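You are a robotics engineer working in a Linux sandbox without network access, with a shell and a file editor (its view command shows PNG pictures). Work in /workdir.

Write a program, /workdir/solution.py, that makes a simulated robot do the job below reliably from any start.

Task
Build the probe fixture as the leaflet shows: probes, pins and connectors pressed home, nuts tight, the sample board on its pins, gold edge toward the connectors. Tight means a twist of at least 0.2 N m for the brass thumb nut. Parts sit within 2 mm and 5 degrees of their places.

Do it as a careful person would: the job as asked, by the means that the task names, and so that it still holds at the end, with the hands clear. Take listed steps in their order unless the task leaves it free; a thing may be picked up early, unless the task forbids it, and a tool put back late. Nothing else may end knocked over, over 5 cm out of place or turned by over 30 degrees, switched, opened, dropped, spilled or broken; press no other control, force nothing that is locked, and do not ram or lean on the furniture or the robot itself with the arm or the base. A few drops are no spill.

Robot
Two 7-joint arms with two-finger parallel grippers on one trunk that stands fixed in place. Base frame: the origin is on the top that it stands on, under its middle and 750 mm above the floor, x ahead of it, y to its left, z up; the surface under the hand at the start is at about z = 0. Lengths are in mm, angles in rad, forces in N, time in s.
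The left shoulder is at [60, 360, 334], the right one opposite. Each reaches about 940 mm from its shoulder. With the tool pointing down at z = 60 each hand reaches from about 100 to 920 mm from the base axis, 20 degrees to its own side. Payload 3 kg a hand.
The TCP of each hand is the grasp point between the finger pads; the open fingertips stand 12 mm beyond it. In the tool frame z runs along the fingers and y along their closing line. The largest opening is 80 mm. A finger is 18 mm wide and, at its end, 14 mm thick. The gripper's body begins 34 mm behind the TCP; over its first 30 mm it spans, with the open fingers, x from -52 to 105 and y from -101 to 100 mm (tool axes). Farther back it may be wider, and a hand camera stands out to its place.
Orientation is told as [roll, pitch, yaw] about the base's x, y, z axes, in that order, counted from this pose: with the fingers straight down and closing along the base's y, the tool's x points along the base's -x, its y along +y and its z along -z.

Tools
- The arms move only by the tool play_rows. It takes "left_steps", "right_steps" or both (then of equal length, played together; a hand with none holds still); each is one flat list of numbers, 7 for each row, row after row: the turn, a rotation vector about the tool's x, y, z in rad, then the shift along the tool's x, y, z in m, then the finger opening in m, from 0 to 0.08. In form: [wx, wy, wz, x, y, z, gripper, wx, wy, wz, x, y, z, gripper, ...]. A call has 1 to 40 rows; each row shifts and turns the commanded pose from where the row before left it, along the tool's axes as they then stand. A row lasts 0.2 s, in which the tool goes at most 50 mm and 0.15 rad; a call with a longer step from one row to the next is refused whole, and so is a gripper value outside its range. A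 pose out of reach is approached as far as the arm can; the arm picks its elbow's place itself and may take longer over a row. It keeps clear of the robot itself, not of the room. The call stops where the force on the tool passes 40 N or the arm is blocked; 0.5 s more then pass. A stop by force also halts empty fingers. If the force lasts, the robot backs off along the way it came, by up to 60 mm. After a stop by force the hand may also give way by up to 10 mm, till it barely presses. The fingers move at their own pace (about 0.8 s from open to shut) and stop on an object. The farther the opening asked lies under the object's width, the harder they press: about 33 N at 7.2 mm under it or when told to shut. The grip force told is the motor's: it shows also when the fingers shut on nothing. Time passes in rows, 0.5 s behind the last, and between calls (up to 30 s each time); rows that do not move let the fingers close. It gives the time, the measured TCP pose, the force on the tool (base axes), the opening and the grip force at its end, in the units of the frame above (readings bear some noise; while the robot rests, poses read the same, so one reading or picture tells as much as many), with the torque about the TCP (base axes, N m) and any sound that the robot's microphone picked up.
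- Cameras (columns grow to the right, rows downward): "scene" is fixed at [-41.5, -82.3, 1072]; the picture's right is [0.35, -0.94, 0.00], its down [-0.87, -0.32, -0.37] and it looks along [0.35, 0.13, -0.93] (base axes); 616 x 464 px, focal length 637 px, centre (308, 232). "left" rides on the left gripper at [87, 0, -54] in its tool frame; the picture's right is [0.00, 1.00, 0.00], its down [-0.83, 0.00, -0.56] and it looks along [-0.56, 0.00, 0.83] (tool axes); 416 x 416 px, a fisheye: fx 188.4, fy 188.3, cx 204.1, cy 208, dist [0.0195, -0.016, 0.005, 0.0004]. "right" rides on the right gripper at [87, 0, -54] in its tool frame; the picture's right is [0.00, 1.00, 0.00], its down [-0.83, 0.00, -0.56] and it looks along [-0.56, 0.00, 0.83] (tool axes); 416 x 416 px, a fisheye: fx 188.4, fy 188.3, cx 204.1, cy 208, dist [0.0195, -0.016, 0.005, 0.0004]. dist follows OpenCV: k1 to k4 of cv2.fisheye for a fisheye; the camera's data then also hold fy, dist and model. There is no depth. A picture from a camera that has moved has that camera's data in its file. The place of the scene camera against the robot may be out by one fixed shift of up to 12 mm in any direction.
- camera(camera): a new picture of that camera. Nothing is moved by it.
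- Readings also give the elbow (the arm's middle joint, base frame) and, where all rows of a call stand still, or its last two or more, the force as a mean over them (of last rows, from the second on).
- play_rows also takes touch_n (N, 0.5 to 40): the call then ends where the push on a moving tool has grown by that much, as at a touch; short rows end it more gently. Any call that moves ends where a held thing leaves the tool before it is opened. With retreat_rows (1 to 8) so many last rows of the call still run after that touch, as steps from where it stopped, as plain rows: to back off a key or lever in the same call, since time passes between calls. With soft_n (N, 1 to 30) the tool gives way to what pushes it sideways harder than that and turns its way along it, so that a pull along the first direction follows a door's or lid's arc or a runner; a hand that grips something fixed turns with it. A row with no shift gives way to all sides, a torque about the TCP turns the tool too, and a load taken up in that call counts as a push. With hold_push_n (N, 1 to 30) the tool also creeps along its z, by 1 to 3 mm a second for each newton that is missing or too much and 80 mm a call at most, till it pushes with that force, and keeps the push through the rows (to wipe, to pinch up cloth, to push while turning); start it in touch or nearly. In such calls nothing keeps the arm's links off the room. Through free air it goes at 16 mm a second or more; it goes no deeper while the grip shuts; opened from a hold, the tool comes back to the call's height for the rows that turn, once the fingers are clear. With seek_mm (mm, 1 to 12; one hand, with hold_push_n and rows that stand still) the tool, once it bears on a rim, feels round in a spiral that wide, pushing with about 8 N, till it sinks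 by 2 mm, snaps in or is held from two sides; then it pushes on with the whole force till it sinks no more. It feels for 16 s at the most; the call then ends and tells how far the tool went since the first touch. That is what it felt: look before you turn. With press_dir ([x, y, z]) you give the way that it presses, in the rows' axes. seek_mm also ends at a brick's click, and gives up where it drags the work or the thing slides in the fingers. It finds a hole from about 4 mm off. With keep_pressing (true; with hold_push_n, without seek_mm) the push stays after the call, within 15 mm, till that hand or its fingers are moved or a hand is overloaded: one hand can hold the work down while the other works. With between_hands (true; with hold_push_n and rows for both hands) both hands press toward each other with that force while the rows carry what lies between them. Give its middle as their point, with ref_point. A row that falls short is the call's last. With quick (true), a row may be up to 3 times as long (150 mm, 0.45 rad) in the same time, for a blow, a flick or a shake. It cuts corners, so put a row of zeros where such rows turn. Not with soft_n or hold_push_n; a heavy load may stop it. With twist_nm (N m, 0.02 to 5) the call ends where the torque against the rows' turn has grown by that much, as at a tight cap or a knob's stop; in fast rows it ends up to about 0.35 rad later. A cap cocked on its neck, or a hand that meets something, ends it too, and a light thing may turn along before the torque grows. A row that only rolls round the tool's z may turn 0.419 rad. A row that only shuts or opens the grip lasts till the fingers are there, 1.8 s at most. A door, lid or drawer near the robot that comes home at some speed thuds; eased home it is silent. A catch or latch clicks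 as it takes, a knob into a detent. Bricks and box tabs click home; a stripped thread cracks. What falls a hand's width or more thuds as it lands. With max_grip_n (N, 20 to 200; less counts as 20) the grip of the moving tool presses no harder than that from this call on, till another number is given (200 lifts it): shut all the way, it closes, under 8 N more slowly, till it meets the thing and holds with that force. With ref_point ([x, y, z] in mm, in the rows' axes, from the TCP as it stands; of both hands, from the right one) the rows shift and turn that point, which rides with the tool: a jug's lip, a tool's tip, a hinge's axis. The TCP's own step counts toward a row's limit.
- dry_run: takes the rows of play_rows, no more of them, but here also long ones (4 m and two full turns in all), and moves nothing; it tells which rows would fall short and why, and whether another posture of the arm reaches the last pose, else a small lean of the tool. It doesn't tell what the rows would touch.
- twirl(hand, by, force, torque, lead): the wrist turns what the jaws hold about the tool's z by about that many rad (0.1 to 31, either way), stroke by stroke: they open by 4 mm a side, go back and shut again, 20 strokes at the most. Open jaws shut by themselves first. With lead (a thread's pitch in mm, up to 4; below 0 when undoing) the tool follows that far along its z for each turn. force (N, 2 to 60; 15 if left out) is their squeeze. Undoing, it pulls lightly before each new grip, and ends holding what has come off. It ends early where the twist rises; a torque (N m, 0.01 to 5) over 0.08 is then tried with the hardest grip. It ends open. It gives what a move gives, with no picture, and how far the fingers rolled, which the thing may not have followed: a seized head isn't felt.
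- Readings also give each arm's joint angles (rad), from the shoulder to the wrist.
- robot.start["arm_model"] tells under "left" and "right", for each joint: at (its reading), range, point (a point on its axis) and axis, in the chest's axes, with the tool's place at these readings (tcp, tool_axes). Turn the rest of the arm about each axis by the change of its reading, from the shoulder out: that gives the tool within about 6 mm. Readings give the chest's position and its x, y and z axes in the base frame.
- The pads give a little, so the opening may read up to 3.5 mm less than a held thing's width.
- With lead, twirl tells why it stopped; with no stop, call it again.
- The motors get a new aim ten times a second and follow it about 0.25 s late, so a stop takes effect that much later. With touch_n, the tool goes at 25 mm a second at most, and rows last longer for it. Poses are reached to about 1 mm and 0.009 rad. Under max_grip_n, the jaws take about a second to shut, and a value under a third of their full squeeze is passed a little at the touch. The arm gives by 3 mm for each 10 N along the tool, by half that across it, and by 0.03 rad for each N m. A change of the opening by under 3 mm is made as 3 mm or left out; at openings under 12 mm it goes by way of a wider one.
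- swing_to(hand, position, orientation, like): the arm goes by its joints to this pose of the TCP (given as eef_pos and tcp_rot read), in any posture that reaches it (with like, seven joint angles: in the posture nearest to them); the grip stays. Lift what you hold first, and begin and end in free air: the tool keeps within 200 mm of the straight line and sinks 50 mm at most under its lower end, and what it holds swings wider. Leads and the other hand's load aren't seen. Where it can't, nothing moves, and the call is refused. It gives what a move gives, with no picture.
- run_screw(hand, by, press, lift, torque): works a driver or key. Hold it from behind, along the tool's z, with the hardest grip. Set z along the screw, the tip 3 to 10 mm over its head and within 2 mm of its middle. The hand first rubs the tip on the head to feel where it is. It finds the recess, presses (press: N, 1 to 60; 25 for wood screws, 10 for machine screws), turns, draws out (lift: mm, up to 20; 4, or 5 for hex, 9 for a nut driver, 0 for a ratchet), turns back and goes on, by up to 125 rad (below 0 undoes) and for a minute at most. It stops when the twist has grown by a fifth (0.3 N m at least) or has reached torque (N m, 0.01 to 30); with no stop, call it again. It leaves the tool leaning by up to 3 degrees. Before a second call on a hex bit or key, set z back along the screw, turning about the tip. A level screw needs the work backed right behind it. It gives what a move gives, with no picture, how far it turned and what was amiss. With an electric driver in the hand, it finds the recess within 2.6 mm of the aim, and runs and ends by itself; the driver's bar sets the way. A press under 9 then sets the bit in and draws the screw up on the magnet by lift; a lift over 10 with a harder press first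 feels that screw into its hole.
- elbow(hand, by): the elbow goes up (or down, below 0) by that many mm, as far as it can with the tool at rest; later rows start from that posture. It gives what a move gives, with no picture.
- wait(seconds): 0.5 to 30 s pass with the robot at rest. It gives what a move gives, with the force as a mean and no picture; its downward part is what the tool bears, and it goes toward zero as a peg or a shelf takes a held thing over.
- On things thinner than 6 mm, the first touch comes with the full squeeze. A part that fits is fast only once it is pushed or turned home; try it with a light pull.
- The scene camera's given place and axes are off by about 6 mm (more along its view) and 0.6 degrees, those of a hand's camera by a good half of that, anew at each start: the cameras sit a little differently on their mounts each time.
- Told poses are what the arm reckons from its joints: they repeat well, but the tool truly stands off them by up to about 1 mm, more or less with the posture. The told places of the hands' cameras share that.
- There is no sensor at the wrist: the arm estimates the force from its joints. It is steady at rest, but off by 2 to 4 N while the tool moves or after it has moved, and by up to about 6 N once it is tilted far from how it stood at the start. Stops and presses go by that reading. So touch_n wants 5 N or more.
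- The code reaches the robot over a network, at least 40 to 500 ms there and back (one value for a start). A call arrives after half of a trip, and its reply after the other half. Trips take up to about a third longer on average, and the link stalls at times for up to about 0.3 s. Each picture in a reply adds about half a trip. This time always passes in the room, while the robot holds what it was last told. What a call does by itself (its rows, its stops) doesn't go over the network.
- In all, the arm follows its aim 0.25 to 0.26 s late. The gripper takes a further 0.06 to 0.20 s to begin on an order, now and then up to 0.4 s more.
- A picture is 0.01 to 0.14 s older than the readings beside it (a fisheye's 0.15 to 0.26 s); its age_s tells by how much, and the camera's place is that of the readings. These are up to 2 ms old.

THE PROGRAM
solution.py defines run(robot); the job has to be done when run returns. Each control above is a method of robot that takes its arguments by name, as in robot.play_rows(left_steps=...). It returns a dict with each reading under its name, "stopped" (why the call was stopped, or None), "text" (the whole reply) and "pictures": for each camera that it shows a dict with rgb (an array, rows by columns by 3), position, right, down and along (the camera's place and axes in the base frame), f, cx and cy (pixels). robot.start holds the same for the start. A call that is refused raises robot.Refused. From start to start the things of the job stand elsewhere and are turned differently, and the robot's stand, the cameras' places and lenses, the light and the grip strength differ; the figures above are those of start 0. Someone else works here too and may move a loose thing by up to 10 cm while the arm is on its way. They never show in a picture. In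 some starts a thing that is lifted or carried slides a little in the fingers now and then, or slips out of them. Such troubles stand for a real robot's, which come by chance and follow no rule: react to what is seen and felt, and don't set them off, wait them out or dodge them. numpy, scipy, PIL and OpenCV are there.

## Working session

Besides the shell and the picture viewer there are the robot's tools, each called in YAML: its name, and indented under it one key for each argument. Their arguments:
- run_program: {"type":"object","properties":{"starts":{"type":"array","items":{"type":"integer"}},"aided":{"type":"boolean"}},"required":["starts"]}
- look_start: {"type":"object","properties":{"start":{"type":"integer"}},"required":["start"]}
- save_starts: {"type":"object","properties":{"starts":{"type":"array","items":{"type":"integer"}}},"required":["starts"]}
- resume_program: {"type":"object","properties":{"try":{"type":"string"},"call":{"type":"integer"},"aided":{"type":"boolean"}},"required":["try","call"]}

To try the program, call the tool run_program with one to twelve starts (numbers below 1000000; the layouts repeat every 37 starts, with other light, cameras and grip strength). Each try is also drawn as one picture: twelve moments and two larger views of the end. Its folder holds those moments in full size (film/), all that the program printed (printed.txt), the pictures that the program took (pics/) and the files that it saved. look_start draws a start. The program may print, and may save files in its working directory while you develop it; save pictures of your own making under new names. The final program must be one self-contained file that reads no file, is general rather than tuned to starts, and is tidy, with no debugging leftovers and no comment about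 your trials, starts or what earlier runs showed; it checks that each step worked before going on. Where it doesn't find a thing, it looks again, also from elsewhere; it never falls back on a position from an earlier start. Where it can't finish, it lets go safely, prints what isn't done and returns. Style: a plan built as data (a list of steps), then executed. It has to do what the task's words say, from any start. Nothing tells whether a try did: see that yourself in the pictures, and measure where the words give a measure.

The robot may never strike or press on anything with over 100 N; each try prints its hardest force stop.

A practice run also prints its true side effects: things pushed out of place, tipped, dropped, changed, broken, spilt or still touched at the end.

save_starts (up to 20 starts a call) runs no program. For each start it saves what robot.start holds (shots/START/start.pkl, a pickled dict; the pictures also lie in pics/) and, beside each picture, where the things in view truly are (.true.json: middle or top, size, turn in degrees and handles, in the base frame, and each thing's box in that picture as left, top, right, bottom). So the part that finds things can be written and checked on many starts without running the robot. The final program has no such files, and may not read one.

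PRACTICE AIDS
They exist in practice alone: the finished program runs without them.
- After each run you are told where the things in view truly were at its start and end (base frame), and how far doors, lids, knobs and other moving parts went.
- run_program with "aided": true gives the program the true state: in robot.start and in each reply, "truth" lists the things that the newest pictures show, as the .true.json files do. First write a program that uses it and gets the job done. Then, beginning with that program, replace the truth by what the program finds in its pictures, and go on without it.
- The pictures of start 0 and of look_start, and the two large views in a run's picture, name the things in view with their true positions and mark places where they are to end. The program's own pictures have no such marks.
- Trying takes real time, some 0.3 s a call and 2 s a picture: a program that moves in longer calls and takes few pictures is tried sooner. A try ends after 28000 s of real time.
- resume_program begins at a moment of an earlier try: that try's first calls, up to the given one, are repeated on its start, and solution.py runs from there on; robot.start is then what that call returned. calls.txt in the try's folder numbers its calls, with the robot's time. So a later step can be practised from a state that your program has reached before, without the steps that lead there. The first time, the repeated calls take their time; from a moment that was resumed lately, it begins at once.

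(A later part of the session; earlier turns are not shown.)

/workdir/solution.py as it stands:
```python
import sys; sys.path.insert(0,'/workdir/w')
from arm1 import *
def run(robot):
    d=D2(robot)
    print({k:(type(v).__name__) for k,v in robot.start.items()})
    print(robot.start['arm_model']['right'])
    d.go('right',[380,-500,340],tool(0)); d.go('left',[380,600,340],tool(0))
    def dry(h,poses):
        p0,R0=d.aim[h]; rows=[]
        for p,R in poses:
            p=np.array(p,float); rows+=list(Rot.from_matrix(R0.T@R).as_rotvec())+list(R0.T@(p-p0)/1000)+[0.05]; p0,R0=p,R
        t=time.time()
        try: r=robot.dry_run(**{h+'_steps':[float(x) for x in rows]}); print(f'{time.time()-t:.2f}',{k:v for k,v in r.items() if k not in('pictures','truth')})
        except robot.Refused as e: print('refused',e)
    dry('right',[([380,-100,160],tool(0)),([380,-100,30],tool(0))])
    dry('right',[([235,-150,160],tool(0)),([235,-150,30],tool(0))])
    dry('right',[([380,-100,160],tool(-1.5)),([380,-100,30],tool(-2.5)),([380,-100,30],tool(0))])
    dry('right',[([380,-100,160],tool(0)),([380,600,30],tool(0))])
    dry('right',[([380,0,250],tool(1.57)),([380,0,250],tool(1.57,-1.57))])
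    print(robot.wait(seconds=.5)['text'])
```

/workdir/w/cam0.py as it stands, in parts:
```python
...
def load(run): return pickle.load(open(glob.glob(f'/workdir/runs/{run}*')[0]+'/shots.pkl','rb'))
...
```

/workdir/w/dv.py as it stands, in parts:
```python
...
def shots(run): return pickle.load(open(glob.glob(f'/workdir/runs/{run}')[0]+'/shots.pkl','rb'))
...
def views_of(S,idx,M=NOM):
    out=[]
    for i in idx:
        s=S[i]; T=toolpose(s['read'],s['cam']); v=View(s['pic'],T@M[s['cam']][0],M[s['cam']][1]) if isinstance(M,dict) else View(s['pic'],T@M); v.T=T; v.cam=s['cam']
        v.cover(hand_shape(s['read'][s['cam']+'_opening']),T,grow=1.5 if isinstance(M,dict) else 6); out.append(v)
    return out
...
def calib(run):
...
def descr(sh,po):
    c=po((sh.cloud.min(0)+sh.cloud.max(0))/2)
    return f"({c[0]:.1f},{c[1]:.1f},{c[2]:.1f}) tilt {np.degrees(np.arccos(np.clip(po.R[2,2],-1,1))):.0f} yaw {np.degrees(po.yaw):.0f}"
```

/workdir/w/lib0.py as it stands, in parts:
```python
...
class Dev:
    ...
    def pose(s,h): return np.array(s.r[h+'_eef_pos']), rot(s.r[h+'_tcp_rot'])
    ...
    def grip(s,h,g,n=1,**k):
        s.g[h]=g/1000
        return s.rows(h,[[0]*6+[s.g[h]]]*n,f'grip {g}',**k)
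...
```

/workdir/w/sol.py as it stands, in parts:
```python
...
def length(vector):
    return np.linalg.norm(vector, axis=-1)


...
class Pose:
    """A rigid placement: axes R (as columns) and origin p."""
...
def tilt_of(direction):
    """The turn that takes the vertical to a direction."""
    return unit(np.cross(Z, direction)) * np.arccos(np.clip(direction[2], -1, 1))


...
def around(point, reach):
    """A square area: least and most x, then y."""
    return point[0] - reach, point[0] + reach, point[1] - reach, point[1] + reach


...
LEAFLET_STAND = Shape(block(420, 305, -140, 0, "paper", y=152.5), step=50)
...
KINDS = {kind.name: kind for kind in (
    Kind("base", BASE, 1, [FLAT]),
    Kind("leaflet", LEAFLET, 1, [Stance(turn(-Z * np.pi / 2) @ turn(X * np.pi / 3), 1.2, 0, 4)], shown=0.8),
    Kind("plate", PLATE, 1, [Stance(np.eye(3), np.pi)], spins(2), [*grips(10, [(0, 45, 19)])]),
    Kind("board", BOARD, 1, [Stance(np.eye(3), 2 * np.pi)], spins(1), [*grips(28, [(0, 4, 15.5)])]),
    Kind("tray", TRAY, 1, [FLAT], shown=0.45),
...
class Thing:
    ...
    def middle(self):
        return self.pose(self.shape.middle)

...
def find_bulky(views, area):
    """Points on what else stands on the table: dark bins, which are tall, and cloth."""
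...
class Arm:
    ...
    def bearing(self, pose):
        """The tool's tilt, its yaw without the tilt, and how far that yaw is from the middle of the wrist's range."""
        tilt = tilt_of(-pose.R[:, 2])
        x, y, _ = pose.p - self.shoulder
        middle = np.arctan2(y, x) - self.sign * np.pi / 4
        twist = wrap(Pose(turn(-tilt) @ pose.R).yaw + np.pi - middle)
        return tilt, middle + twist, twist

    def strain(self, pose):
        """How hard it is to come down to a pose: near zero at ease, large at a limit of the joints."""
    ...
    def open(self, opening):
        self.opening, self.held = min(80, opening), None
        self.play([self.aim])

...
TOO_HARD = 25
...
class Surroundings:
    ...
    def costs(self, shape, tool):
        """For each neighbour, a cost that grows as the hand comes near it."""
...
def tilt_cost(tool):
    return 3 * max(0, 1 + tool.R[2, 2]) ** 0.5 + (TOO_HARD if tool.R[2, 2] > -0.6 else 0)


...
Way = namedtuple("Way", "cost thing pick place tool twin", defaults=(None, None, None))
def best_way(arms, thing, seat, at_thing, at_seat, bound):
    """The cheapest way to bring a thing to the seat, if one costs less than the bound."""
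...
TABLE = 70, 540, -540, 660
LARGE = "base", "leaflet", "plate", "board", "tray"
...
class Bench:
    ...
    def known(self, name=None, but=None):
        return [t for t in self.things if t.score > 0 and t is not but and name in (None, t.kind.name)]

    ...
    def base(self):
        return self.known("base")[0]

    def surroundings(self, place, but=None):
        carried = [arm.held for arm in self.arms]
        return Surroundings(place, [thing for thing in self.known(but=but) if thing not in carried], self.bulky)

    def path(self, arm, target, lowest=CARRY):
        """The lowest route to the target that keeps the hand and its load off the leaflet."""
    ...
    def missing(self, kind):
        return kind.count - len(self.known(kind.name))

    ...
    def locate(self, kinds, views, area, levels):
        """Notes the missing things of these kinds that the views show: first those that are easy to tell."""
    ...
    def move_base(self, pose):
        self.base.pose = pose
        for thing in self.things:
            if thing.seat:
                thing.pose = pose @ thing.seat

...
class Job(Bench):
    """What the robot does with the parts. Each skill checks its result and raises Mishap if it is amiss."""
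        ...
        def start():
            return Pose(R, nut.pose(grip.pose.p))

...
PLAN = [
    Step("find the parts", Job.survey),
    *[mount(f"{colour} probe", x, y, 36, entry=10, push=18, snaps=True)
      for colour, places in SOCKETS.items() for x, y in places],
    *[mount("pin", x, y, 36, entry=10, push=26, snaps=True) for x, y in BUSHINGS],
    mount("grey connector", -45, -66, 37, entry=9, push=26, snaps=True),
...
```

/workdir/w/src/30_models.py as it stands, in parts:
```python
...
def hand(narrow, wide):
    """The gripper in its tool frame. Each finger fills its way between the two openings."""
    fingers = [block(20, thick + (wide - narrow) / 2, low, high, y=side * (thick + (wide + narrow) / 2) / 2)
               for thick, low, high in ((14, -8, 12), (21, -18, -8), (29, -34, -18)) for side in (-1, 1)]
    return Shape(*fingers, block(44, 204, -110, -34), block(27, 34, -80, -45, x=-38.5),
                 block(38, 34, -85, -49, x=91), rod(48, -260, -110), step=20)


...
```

```bash
cd /workdir/w; cat > t24.py <<'E'
from dv import *
import time,os,types
np.set_printoptions(precision=0,suppress=True,linewidth=200)
def fake():
    st=pickle.load(open('/workdir/shots/0/start.pkl','rb')); return types.SimpleNamespace(start=st)
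def world(run):
    job=Job(fake()); f=f'/workdir/w/world_{run}.pkl'
    if os.path.exists(f):
        L,job.bulky=pickle.load(open(f,'rb'))
        for n,R,p,s in L: job.things.append(Thing(LEAFLET_STAND if n=='leaflet' else KINDS[n].shape,Pose(R,p),KINDS[n],None,s))
        return job
    t0=time.process_time()
    S=shots(run); M=calib(run); V=views_of(S,[0,1,2,3,4,5,10,11,12,13,14],M); job.look_closer=lambda t,v:t
    job.bulky=find_bulky(V,(90,620,-700,800)); job.locate([KINDS[n] for n in LARGE],V,TABLE,[17])
    V+=views_of(S,[8,9],M); tray=job.known('tray')[0]
    job.locate([k for k in KINDS.values() if k.name not in LARGE],V,np.clip(around(tray.middle,260),(70,70,-700,-700),(540,540,700,700)),[5])
    print(run,f'{time.process_time()-t0:.0f}s',' '.join(f'{t.kind.name[:4]}{t.score*100:.0f}' for t in job.things),'missing',[k.name for k in KINDS.values() if job.missing(k)])
    pickle.dump(([(t.kind.name,t.pose.R,t.pose.p,t.score) for t in job.things],job.bulky),open(f,'wb')); return job
def hd(h):
    tool=h.pose@h.grip.pose; tilt,yaw,tw=h.arm.bearing(tool)
    return f"{h.arm.side[0]} c{h.cost:.1f} g{h.grip.cost:.1f} w{h.grip.width} t{np.degrees(length(tilt)):.0f} z{tool.p[2]:.0f}"
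if __name__=='__main__':
  for run in [f'013_start{a}' for a in sys.argv[1:]]:
    job=world(run); out=[]; t00=time.process_time()
    for step in PLAN:
        if step.skill is not Job.mount: continue
        t0=time.process_time(); seat=job.base.pose@step.seat
        way,at=Way(2*TOO_HARD,None,None),job.surroundings(seat.p+20*Z)
        for th in [t for t in job.known(step.part) if not t.seat]:
            way=min(way,best_way(job.arms,th,seat,job.surroundings(th.middle,th),at,way.cost),key=lambda w:w.cost)
        dt=time.process_time()-t0
        if not way.thing: print('  ',step.part,'NONE'); continue
        out.append(f'{way.pick.arm.side[0]}{way.cost:.0f}')
        if way.cost>6 or way.tool or dt>4: print('  ',step.part,f'{way.cost:.1f} {dt:.1f}s',descr(way.thing.shape,way.thing.pose),'|',hd(way.pick),'|',hd(way.place) if way.place else 'RELAY','|',(np.degrees(way.pick.arm.bearing(way.tool)[0]),np.degrees([way.pick.arm.bearing(way.tool)[1]])) if way.tool else '')
        way.thing.seat=step.seat; job.move_base(job.base.pose)
    print(run,' '.join(out),f'{time.process_time()-t00:.0f}s',flush=True)
E
(OMP_NUM_THREADS=1 python3 t24.py 1 2 3 6 8 9 > o1.txt 2>&1 &  OMP_NUM_THREADS=1 python3 t24.py 12 17 20 24 26 28 > o2.txt 2>&1; wait); cat o1.txt o2.txt
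```

```text
013_start1 18s base53 leaf85 plat54 boar59 tray58 red 49 red 50 red 51 blue53 blue49 blue43 pin37 pin39 grey52 nut75 nut74 nut74 nut70 spac60 spac55 spac53 spac46 gree57 missing []
   plate 7.3 0.1s (213.2,491.2,25.0) tilt 8 yaw 11 | l c1.6 g2.9 w10 t37 z39 | l c2.8 g2.9 w10 t45 z85 | 
   board 10.1 0.1s (294.4,348.2,28.2) tilt 0 yaw -3 | r c2.7 g2.9 w28 t45 z37 | r c4.5 g2.9 w28 t45 z101 | 
013_start1 r1 l1 l1 r1 r1 r3 l1 l0 r1 r2 r1 r0 l0 r1 l7 r1 l1 r1 r1 r10 5s
013_start2 31s base54 leaf60 plat60 boar60 tray54 red 50 red 52 red 50 blue53 blue51 blue49 pin40 pin41 gree59 nut77 nut75 nut73 nut73 spac49 spac48 spac46 spac39 grey48 missing []
   grey connector 12.6 1.4s (405.4,4.5,14.5) tilt 90 yaw -109 | l c2.0 g2.2 w44 t0 z21 | r c0.5 g0.4 w13 t0 z65 | (array([-68.,  15.,   0.]), array([-214.]))
   board 11.2 0.1s (298.5,359.1,28.1) tilt 0 yaw 3 | r c10.0 g0.5 w28 t0 z38 | r c0.6 g0.5 w28 t0 z102 | 
013_start2 r1 l1 l1 r1 r1 l3 l1 l0 l13 r1 r1 r0 l0 r1 l6 r1 r1 r1 r1 r11 7s
013_start3 24s base59 leaf78 plat51 boar46 tray56 red 52 red 47 red 50 blue53 blue51 blue53 pin42 pin42 gree59 nut75 nut74 nut72 nut71 spac53 spac41 grey56 spac48 spac38 missing []
   spacer 0.2 8.7s (446.8,-226.7,23.2) tilt 0 yaw 119 | r c0.1 g0.0 w17 t0 z36 | r c0.1 g0.0 w17 t0 z62 | 
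   spacer 7.1 8.8s (467.6,-116.5,10.2) tilt 90 yaw 0 | l c0.2 g1.8 w17 t0 z14 | r c0.1 g0.5 w17 t0 z65 | (array([-45.,  -0.,   0.]), array([-90.]))
013_start3 l1 l1 l1 r1 l1 l3 l0 l1 r2 r1 r1 r0 r0 l7 r3 l1 r1 r1 l1 r2 22s
013_start6 21s base63 leaf69 plat62 boar52 tray65 red 49 red 49 red 50 blue51 blue47 blue45 pin43 pin41 grey46 nut74 nut73 nut72 nut70 spac56 spac49 spac48 gree58 spac65 missing []
   spacer 9.4 9.6s (395.9,-155.6,9.4) tilt 90 yaw 94 | r c2.1 g2.2 w17 t0 z16 | l c0.1 g0.5 w17 t0 z65 | (array([45.,  0., -0.]), array([90.]))
   board 7.8 0.0s (334.8,403.4,28.4) tilt 0 yaw 0 | l c5.6 g0.5 w28 t0 z38 | l c1.6 g0.5 w28 t0 z101 | 
013_start6 r1 r1 r1 r1 r1 r3 l0 r0 l2 r1 r0 r0 r0 r9 l2 l1 r1 r1 r1 l8 15s
013_start8 19s base54 leaf42 boar56 tray50 plat36 red 51 red 51 red 45 blue51 blue50 blue49 pin46 pin44 grey53 nut75 nut74 nut72 nut70 spac61 spac61 spac60 spac56 gree55 missing []
   plate 11.4 0.1s (409.1,569.2,23.7) tilt 10 yaw -2 | l c10.4 g0.0 w10 t10 z25 | l c1.0 g0.0 w10 t0 z83 | 
   board 11.9 0.0s (331.9,408.2,28.0) tilt 0 yaw -2 | l c10.3 g0.5 w28 t0 z38 | l c1.1 g0.5 w28 t0 z102 | 
013_start8 r1 r1 r1 r1 r1 r3 r1 l0 r1 r1 r0 r0 r0 r0 l11 r1 r1 r1 r1 l12 5s
013_start9 38s base53 leaf54 plat68 boar58 tray66 red 48 red 49 red 48 blue55 blue51 blue44 pin45 pin43 nut75 nut75 nut71 nut68 spac54 spac52 spac48 spac64 gree51 grey52 missing []
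   grey connector 16.6 1.4s (369.2,-175.3,14.0) tilt 90 yaw -78 | l c6.7 g1.6 w44 t0 z21 | r c0.5 g0.4 w13 t0 z65 | (array([-68.,  15.,   0.]), array([-214.]))
   green connector 37.9 1.0s (450.2,-202.6,14.6) tilt 90 yaw 32 | r c19.7 g3.1 w34 t30 z21 | RELAY | 
   spacer 8.6 9.6s (386.3,-245.4,9.9) tilt 90 yaw -86 | l c1.7 g1.8 w17 t0 z14 | r c0.2 g0.5 w17 t0 z65 | (array([-45.,  -0.,   0.]), array([-90.]))
   board 6.4 0.1s (336.3,300.6,28.5) tilt 0 yaw 1 | r c5.2 g0.5 w28 t0 z38 | r c0.6 g0.5 w28 t0 z102 | 
013_start9 r1 l1 l1 l1 l1 l3 l0 l0 l17 r38 r1 r1 l1 l9 l1 r1 l1 r1 r2 r6 19s
013_start12 20s base61 leaf51 plat64 boar51 tray52 red 46 red 45 red 50 blue50 blue47 blue46 pin42 pin39 gree58 grey53 nut71 nut70 nut67 nut66 spac58 spac48 spac45 spac59 missing []
   spacer 9.1 7.5s (440.3,-258.0,9.5) tilt 90 yaw -84 | l c1.0 g3.0 w17 t15 z16 | r c0.2 g0.0 w17 t0 z62 | (array([-53.,  -0.,   0.]), array([-90.]))
013_start12 l1 l1 l1 l1 l1 l3 l0 l0 l2 l1 r0 r0 r0 l9 r3 l1 r1 l1 r1 r3 13s
013_start17 26s base50 leaf57 plat55 boar52 tray69 red 47 red 48 red 48 blue52 blue50 blue47 pin46 pin45 nut71 nut71 nut68 nut67 spac56 spac53 gree64 grey58 spac57 spac30 missing []
   spacer 4.1 9.1s (130.2,-160.1,14.9) tilt 0 yaw -1 | l c1.1 g1.6 w17 t30 z27 | l c1.4 g1.6 w17 t30 z62 | 
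   spacer 9.3 6.5s (459.2,-206.3,10.2) tilt 90 yaw -63 | l c1.9 g2.2 w17 t0 z17 | r c0.2 g0.5 w17 t0 z66 | (array([-45.,  -0.,   0.]), array([-90.]))
013_start17 r1 r1 r1 r1 r1 r3 r1 r2 r1 r1 r0 r0 l4 l9 l6 r1 r1 r1 r1 r5 21s
013_start20 35s base55 leaf74 plat59 boar54 tray61 red 49 red 47 red 45 blue49 blue51 blue44 pin41 pin42 nut73 nut73 nut73 nut72 spac54 spac47 spac45 spac45 gree51 grey46 missing []
   grey connector 14.7 0.9s (458.9,-16.1,8.7) tilt 97 yaw 88 | l c6.6 g2.3 w44 t8 z15 | r c0.5 g0.4 w13 t0 z65 | (array([-53.,  -0.,   0.]), array([-90.]))
   green connector 13.0 1.5s (432.5,-172.0,14.1) tilt 90 yaw 55 | l c3.1 g1.6 w34 t0 z21 | r c0.5 g0.4 w13 t0 z65 | (array([-68.,  15.,   0.]), array([-214.]))
   spacer 8.5 7.7s (464.6,-92.2,14.8) tilt 97 yaw 180 | l c2.6 g3.9 w17 t38 z20 | l c1.9 g3.9 w17 t45 z54 | 
   plate 10.5 0.0s (276.0,518.0,26.8) tilt 0 yaw -2 | l c6.4 g2.1 w10 t30 z40 | l c2.1 g2.1 w10 t30 z86 | 
013_start20 r1 l1 l1 r1 r1 l3 l1 l0 l15 l13 r0 r0 l1 l8 l11 r1 r1 r1 r1 r4 15s
013_start24 28s base57 leaf64 plat63 boar50 tray62 red 52 red 48 red 47 blue50 blue45 blue47 pin45 pin50 grey54 nut69 nut67 nut64 spac49 spac45 spac44 gree64 nut42 spac37 missing []
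   nut 7.8 2.3s (455.4,-213.5,12.9) tilt 49 yaw -0 | r c1.0 g2.9 w25 t4 z22 | r c3.9 g2.9 w25 t45 z87 | 
013_start24 r1 l1 l1 l1 r2 l3 l2 l0 r2 r1 r1 l0 l0 r0 r2 r1 l1 l1 r8 r1 8s
013_start26 19s base63 leaf67 plat60 boar51 tray48 red 51 red 53 red 53 blue50 blue49 blue52 pin48 pin52 gree62 nut75 nut74 nut73 nut73 spac60 spac52 spac52 spac48 grey52 missing []
   pin 4.1 5.7s (289.1,-459.8,36.8) tilt 0 yaw -92 | r c1.7 g0.8 w12 t15 z45 | r c1.7 g0.8 w12 t15 z72 | 
   spacer 0.7 40.7s (380.9,-309.9,22.7) tilt 0 yaw -2 | l c0.5 g0.0 w17 t0 z35 | l c0.2 g0.0 w17 t0 z62 | 
   nut 3.4 6.5s (335.0,-460.3,15.1) tilt 0 yaw -7 | r c2.4 g0.5 w25 t0 z26 | r c0.5 g0.5 w25 t0 z88 | 
   nut 3.6 4.8s (335.3,-360.0,15.3) tilt 0 yaw -9 | l c0.8 g1.3 w25 t15 z27 | l c1.5 g1.3 w25 t15 z88 | 
013_start26 l1 l3 l4 l1 l1 l4 r4 r5 l2 r2 l1 r1 r1 r3 r2 l1 r3 l4 r4 l1 76s
013_start28 25s base61 leaf84 plat66 boar56 tray58 red 48 red 51 red 50 blue50 blue47 blue43 pin47 pin44 gree61 nut75 nut68 nut67 nut65 spac56 spac49 spac42 grey48 spac37 missing []
   nut 2.3 4.9s (209.2,-167.9,10.2) tilt 0 yaw 162 | l c1.3 g0.5 w25 t0 z21 | l c0.5 g0.5 w25 t0 z88 | 
   nut 10.7 4.4s (430.4,-3.2,15.0) tilt 0 yaw 3 | r c7.9 g1.3 w25 t15 z26 | r c1.5 g1.3 w25 t15 z88 | 
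013_start28 r1 l1 r1 r1 r1 r3 r1 l0 r1 r1 r0 r0 l0 r1 l2 r1 r1 l2 r11 r2 14s
```

```bash
cd /workdir/w; cat > t25.py <<'E'
from t24 import *
np.set_printoptions(precision=1)
for run,name in (('013_start8','board'),('013_start2','board'),('013_start1','board'),('013_start9','green connector'),('013_start9','grey connector'),('013_start28','nut')):
    job=world(run)
    for step in PLAN:
        if step.skill is Job.mount:
            if step.part==name: break
            th=[t for t in job.known(step.part) if not t.seat][0]; th.seat=step.seat; job.move_base(job.base.pose)
    th=job.known(name)[0] if name!='nut' else max(job.known(name),key=lambda t:t.middle[0]); near=job.surroundings(th.middle,th); R=[]
    for g in th.kind.grips:
        for tw in th.kind.twins:
            tool=th.pose@tw@g.pose
            if tilt_cost(tool)>20: continue
            c=near.costs(hand(g.width,g.width+7),tool); st=[a.strain(tool) for a in job.arms]
            R.append((g.cost+c.sum()+min(st),g.cost,g.width,np.degrees(tilt_of(-tool.R[:,2]))[:2],round(np.degrees(job.arms[0].bearing(tool)[1])),tool.p,np.round(st,1),[(t.kind.name if t else 'bulky',round(x,1)) for t,x in zip(near.things,c) if x>.3]))
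    print(run,name,descr(th.shape,th.pose))
    for r in sorted(R,key=lambda r:r[0])[:5]: print('   ',f'{r[0]:.1f} g{r[1]:.1f}',*r[2:])
E
OMP_NUM_THREADS=1 python3 t25.py
```

```text
013_start8 board (331.9,408.2,28.0) tilt 0 yaw -2
    10.9 g0.5 28 [0. 0.] -2 [332.1 412.2  37.9] [162.3   6.4] [('plate', np.float64(1.5)), ('nut', np.float64(2.2))]
    13.8 g0.0 28 [0. 0.] -2 [332.1 412.2  34.4] [168.2   6.4] [('plate', np.float64(4.8)), ('nut', np.float64(2.2)), ('spacer', np.float64(0.4))]
    18.1 g1.3 28 [ 0.5 15. ] -2 [333.  412.2  37.8] [740.5   0.2] [('plate', np.float64(11.1)), ('nut', np.float64(5.0)), ('spacer', np.float64(0.4))]
    21.8 g0.5 28 [0. 0.] 178 [332.1 412.2  37.9] [161.4  17.4] [('plate', np.float64(1.5)), ('nut', np.float64(2.2))]
    24.8 g0.0 28 [0. 0.] 178 [332.1 412.2  34.4] [167.3  17.3] [('plate', np.float64(4.8)), ('nut', np.float64(2.2)), ('spacer', np.float64(0.4))]
013_start2 board (298.5,359.1,28.1) tilt 0 yaw 3
    10.5 g0.5 28 [-0.  0.] 183 [298.3 363.1  38. ] [  1.5 103.3] [('plate', np.float64(1.5)), ('nut', np.float64(6.7))]
    11.2 g0.5 28 [-0.  0.] 3 [298.3 363.1  38. ] [  2.2 100.2] [('plate', np.float64(1.5)), ('nut', np.float64(6.7))]
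    14.0 g0.0 28 [-0.  0.] 183 [298.3 363.1  34.5] [  1.6 102.8] [('plate', np.float64(5.0)), ('nut', np.float64(6.7)), ('spacer', np.float64(0.8))]
    14.2 g2.9 28 [  2.4 -44.9] 183 [295.8 363.   37. ] [   0.3 5910.5] [('plate', np.float64(6.5)), ('nut', np.float64(4.3))]
    14.7 g0.0 28 [-0.  0.] 3 [298.3 363.1  34.5] [ 2.2 99.7] [('plate', np.float64(5.0)), ('nut', np.float64(6.7)), ('spacer', np.float64(0.8))]
013_start1 board (294.4,348.2,28.2) tilt 0 yaw -3
    4.0 g2.9 28 [ -2.2 -44.9] 177 [292.1 352.3  37. ] [   0.3 6124.9] [('nut', np.float64(0.5))]
    5.0 g2.9 28 [ -2.2 -44.9] -3 [292.1 352.3  37. ] [   1.3 6120.9] [('nut', np.float64(0.5))]
    13.5 g2.1 28 [ -1.5 -30. ] 177 [292.8 352.3  37.6] [   0.3 8107.2] [('base', np.float64(0.3)), ('plate', np.float64(1.0)), ('nut', np.float64(9.7))]
    14.5 g2.1 28 [ -1.5 -30. ] -3 [292.8 352.3  37.6] [   1.3 8103.2] [('base', np.float64(0.3)), ('plate', np.float64(1.0)), ('nut', np.float64(9.7))]
    145.2 g1.3 28 [ -0.7 -15. ] 177 [293.6 352.2  37.9] [   0.3 5184.2] [('base', np.float64(57.1)), ('plate', np.float64(1.8)), ('nut', np.float64(84.5))]
013_start9 green connector (450.2,-202.6,14.6) tilt 90 yaw 32
    21.8 g3.1 34 [25.3 16.1] -58 [ 453.2 -207.3   20.6] [ 1.6 55.7] [('leaflet', np.float64(2.2)), ('tray', np.float64(9.7)), ('bulky', np.float64(5.1))]
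    25.2 g3.1 34 [25.3 16.1] 122 [ 453.2 -207.3   20.6] [ 0.1 60.2] [('leaflet', np.float64(2.2)), ('tray', np.float64(9.7)), ('bulky', np.float64(10.0))]
    31.8 g3.8 34 [25.3 16.1] -58 [ 450.5 -203.1   20.6] [ 1.6 36.9] [('leaflet', np.float64(9.5)), ('tray', np.float64(12.3)), ('bulky', np.float64(4.5))]
    32.1 g3.9 34 [38.  24.1] 122 [ 457.4 -214.    17. ] [   0.1 8107.7] [('tray', np.float64(17.9)), ('bulky', np.float64(10.0))]
    32.1 g3.9 34 [38.  24.1] 122 [ 457.4 -214.    17. ] [   0.1 8107.7] [('tray', np.float64(17.9)), ('bulky', np.float64(10.0))]
013_start9 grey connector (369.2,-175.3,14.0) tilt 90 yaw -78
    7.4 g1.6 44 [-0.  0.] 192 [ 367.2 -175.7   21. ] [0.9 0.1] [('tray', np.float64(3.2)), ('nut', np.float64(1.7)), ('bulky', np.float64(0.7))]
    7.4 g1.6 44 [-0.  0.] 12 [ 367.2 -175.7   21. ] [0.1 1. ] [('tray', np.float64(3.2)), ('nut', np.float64(1.7)), ('bulky', np.float64(0.7))]
    16.1 g2.3 44 [  3.1 -14.7] 192 [ 365.4 -176.1   20.8] [1.5 0.1] [('tray', np.float64(7.6)), ('nut', np.float64(0.4)), ('nut', np.float64(4.1)), ('bulky', np.float64(1.5))]
    16.7 g2.3 44 [  3.1 -14.7] 12 [ 365.4 -176.1   20.8] [0.8 1. ] [('tray', np.float64(7.6)), ('nut', np.float64(0.4)), ('nut', np.float64(4.1)), ('bulky', np.float64(1.5))]
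    18.4 g2.3 44 [-3.1 14.7] 12 [ 369.  -175.3   20.8] [0.1 0.9] [('tray', np.float64(13.0)), ('nut', np.float64(2.3)), ('bulky', np.float64(0.4))]
013_start28 nut (430.4,-3.2,15.0) tilt 0 yaw 3
    7.1 g1.6 25 [ 22.3 -20.1] 228 [430.4  -3.2  22.8] [5.4 0.1] [('tray', np.float64(5.3))]
    7.1 g1.6 25 [ 22.3 -20.1] 228 [430.4  -3.2  22.8] [5.4 0.1] [('tray', np.float64(5.3))]
    7.1 g2.9 25 [ 40.1 -20.4] 243 [429.3  -5.4  25.3] [19.5  0. ] [('leaflet', np.float64(1.9)), ('tray', np.float64(2.3))]
    7.1 g2.9 25 [ 40.1 -20.4] 243 [429.3  -5.4  25.3] [19.5  0. ] [('leaflet', np.float64(1.9)), ('tray', np.float64(2.3))]
    7.5 g2.1 25 [ 22.3 -20.1] 228 [429.2  -4.5  25.8] [5.4 0.1] [('tray', np.float64(5.3))]
```

```bash
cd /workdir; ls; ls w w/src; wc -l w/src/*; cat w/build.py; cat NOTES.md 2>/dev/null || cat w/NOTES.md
```

```text
NOTES.md
pics
runs
shots
solution.py
start0
w
w:
__pycache__
arm1.py
ba0.py
ba1.pkl
build.py
cal_013_start1.pkl
cal_013_start12.pkl
cal_013_start17.pkl
cal_013_start2.pkl
cal_013_start20.pkl
cal_013_start24.pkl
cal_013_start26.pkl
cal_013_start28.pkl
cal_013_start3.pkl
cal_013_start6.pkl
cal_013_start8.pkl
cal_013_start9.pkl
cam0.py
dv.py
ed.py
found_013_start28.pkl
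found_013_start9.pkl
lg.sh
lib0.py
m.png
m2.png
m3.png
mont.py
o1.txt
o2.txt
ov_board.pkl
ov_green.pkl
ov_grey.pkl
ov_nut.pkl
ov_pin.pkl
ov_plate.pkl
ov_probe.pkl
ov_spacer.pkl
p0.pkl
sol.py
src
src_v0
sv.py
t1.py
t10.py
t11.py
t12.py
t13.py
t14.py
t15.py
t16.py
t17.py
t18.py
t19.py
t2.py
t20.py
t21.py
t22.py
t23.py
t24.py
t25.py
t3.py
t4.py
t5.py
t6.py
t7.py
t8.py
t9.py
tab.py
v.py
world_013_start1.pkl
world_013_start12.pkl
world_013_start17.pkl
world_013_start2.pkl
world_013_start20.pkl
world_013_start24.pkl
world_013_start26.pkl
world_013_start28.pkl
world_013_start3.pkl
world_013_start6.pkl
world_013_start8.pkl
world_013_start9.pkl

w/src:
10_head.py
20_shape.py
30_models.py
40_view.py
50_match.py
60_arm.py
70_plan.py
80_bench.py
85_job.py
90_plan.py
   91 w/src/10_head.py
  117 w/src/20_shape.py
  152 w/src/30_models.py
  177 w/src/40_view.py
  213 w/src/50_match.py
  130 w/src/60_arm.py
  105 w/src/70_plan.py
  177 w/src/80_bench.py
  266 w/src/85_job.py
   39 w/src/90_plan.py
 1467 total
"""build.py [final]: src/*.py -> /workdir/w/sol.py (library) ; and /workdir/solution.py with 'dev' or 'final'"""
import glob,sys
text=''.join(open(f).read() for f in sorted(glob.glob('/workdir/w/src/*.py'))).rstrip()+'\n'
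open('/workdir/w/sol.py','w').write(text)
if len(sys.argv)>1:
    if sys.argv[1]=='dev': text+='\n\n'+open('/workdir/w/hook.py').read()
    if len(sys.argv)>2: text+='\n\n'+open(sys.argv[2]).read()
    open('/workdir/solution.py','w').write(text)
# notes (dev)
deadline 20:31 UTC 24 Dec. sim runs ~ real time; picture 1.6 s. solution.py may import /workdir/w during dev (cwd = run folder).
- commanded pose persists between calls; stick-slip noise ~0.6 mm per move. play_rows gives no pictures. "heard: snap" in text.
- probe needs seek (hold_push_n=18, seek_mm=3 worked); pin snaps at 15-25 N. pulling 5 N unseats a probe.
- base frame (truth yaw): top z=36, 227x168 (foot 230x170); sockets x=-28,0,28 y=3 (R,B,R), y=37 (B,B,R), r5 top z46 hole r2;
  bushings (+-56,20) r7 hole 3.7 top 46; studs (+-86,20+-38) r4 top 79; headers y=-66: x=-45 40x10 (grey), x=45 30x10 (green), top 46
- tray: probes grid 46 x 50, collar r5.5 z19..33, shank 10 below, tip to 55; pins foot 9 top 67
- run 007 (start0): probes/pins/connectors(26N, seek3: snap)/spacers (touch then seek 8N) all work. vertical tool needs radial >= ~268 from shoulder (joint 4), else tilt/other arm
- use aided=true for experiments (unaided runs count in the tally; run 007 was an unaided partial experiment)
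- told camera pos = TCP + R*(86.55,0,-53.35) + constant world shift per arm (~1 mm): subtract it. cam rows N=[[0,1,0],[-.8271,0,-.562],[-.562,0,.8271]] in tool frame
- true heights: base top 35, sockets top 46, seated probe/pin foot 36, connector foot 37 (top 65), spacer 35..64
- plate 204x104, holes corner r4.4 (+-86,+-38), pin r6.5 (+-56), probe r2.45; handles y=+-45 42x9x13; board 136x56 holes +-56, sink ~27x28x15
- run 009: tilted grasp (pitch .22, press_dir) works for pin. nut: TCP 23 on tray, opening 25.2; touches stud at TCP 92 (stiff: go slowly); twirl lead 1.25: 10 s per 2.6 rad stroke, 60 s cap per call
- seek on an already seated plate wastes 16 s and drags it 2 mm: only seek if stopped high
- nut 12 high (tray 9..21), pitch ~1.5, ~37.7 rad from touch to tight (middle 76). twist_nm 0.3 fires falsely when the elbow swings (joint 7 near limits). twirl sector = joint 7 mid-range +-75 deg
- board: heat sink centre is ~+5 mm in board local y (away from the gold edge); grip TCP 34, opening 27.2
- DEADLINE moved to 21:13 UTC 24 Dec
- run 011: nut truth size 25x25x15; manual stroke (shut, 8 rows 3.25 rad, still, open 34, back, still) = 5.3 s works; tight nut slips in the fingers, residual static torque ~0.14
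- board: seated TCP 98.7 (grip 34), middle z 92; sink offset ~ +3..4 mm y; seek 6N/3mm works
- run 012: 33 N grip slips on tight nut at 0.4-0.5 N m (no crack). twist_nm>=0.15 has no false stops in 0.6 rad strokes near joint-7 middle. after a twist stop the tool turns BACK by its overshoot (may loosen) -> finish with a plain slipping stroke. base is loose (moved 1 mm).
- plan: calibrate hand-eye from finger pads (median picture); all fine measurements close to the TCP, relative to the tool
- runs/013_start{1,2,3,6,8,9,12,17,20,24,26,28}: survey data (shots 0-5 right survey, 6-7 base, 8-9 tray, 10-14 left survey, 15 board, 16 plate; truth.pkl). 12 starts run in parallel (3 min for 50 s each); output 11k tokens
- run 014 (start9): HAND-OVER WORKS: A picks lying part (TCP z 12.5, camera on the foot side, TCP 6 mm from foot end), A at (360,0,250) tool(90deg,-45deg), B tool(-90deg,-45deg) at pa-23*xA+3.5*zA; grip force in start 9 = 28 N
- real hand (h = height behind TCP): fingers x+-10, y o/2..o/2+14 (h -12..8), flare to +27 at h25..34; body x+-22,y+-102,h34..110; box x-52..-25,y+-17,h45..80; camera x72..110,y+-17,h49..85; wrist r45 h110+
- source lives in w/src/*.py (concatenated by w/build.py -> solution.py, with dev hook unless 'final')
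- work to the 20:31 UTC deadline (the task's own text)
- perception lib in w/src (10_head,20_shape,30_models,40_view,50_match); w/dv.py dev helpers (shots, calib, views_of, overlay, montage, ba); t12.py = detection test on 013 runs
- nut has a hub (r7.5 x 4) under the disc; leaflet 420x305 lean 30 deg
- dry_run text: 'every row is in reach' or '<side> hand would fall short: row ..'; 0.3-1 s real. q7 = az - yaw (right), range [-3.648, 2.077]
```

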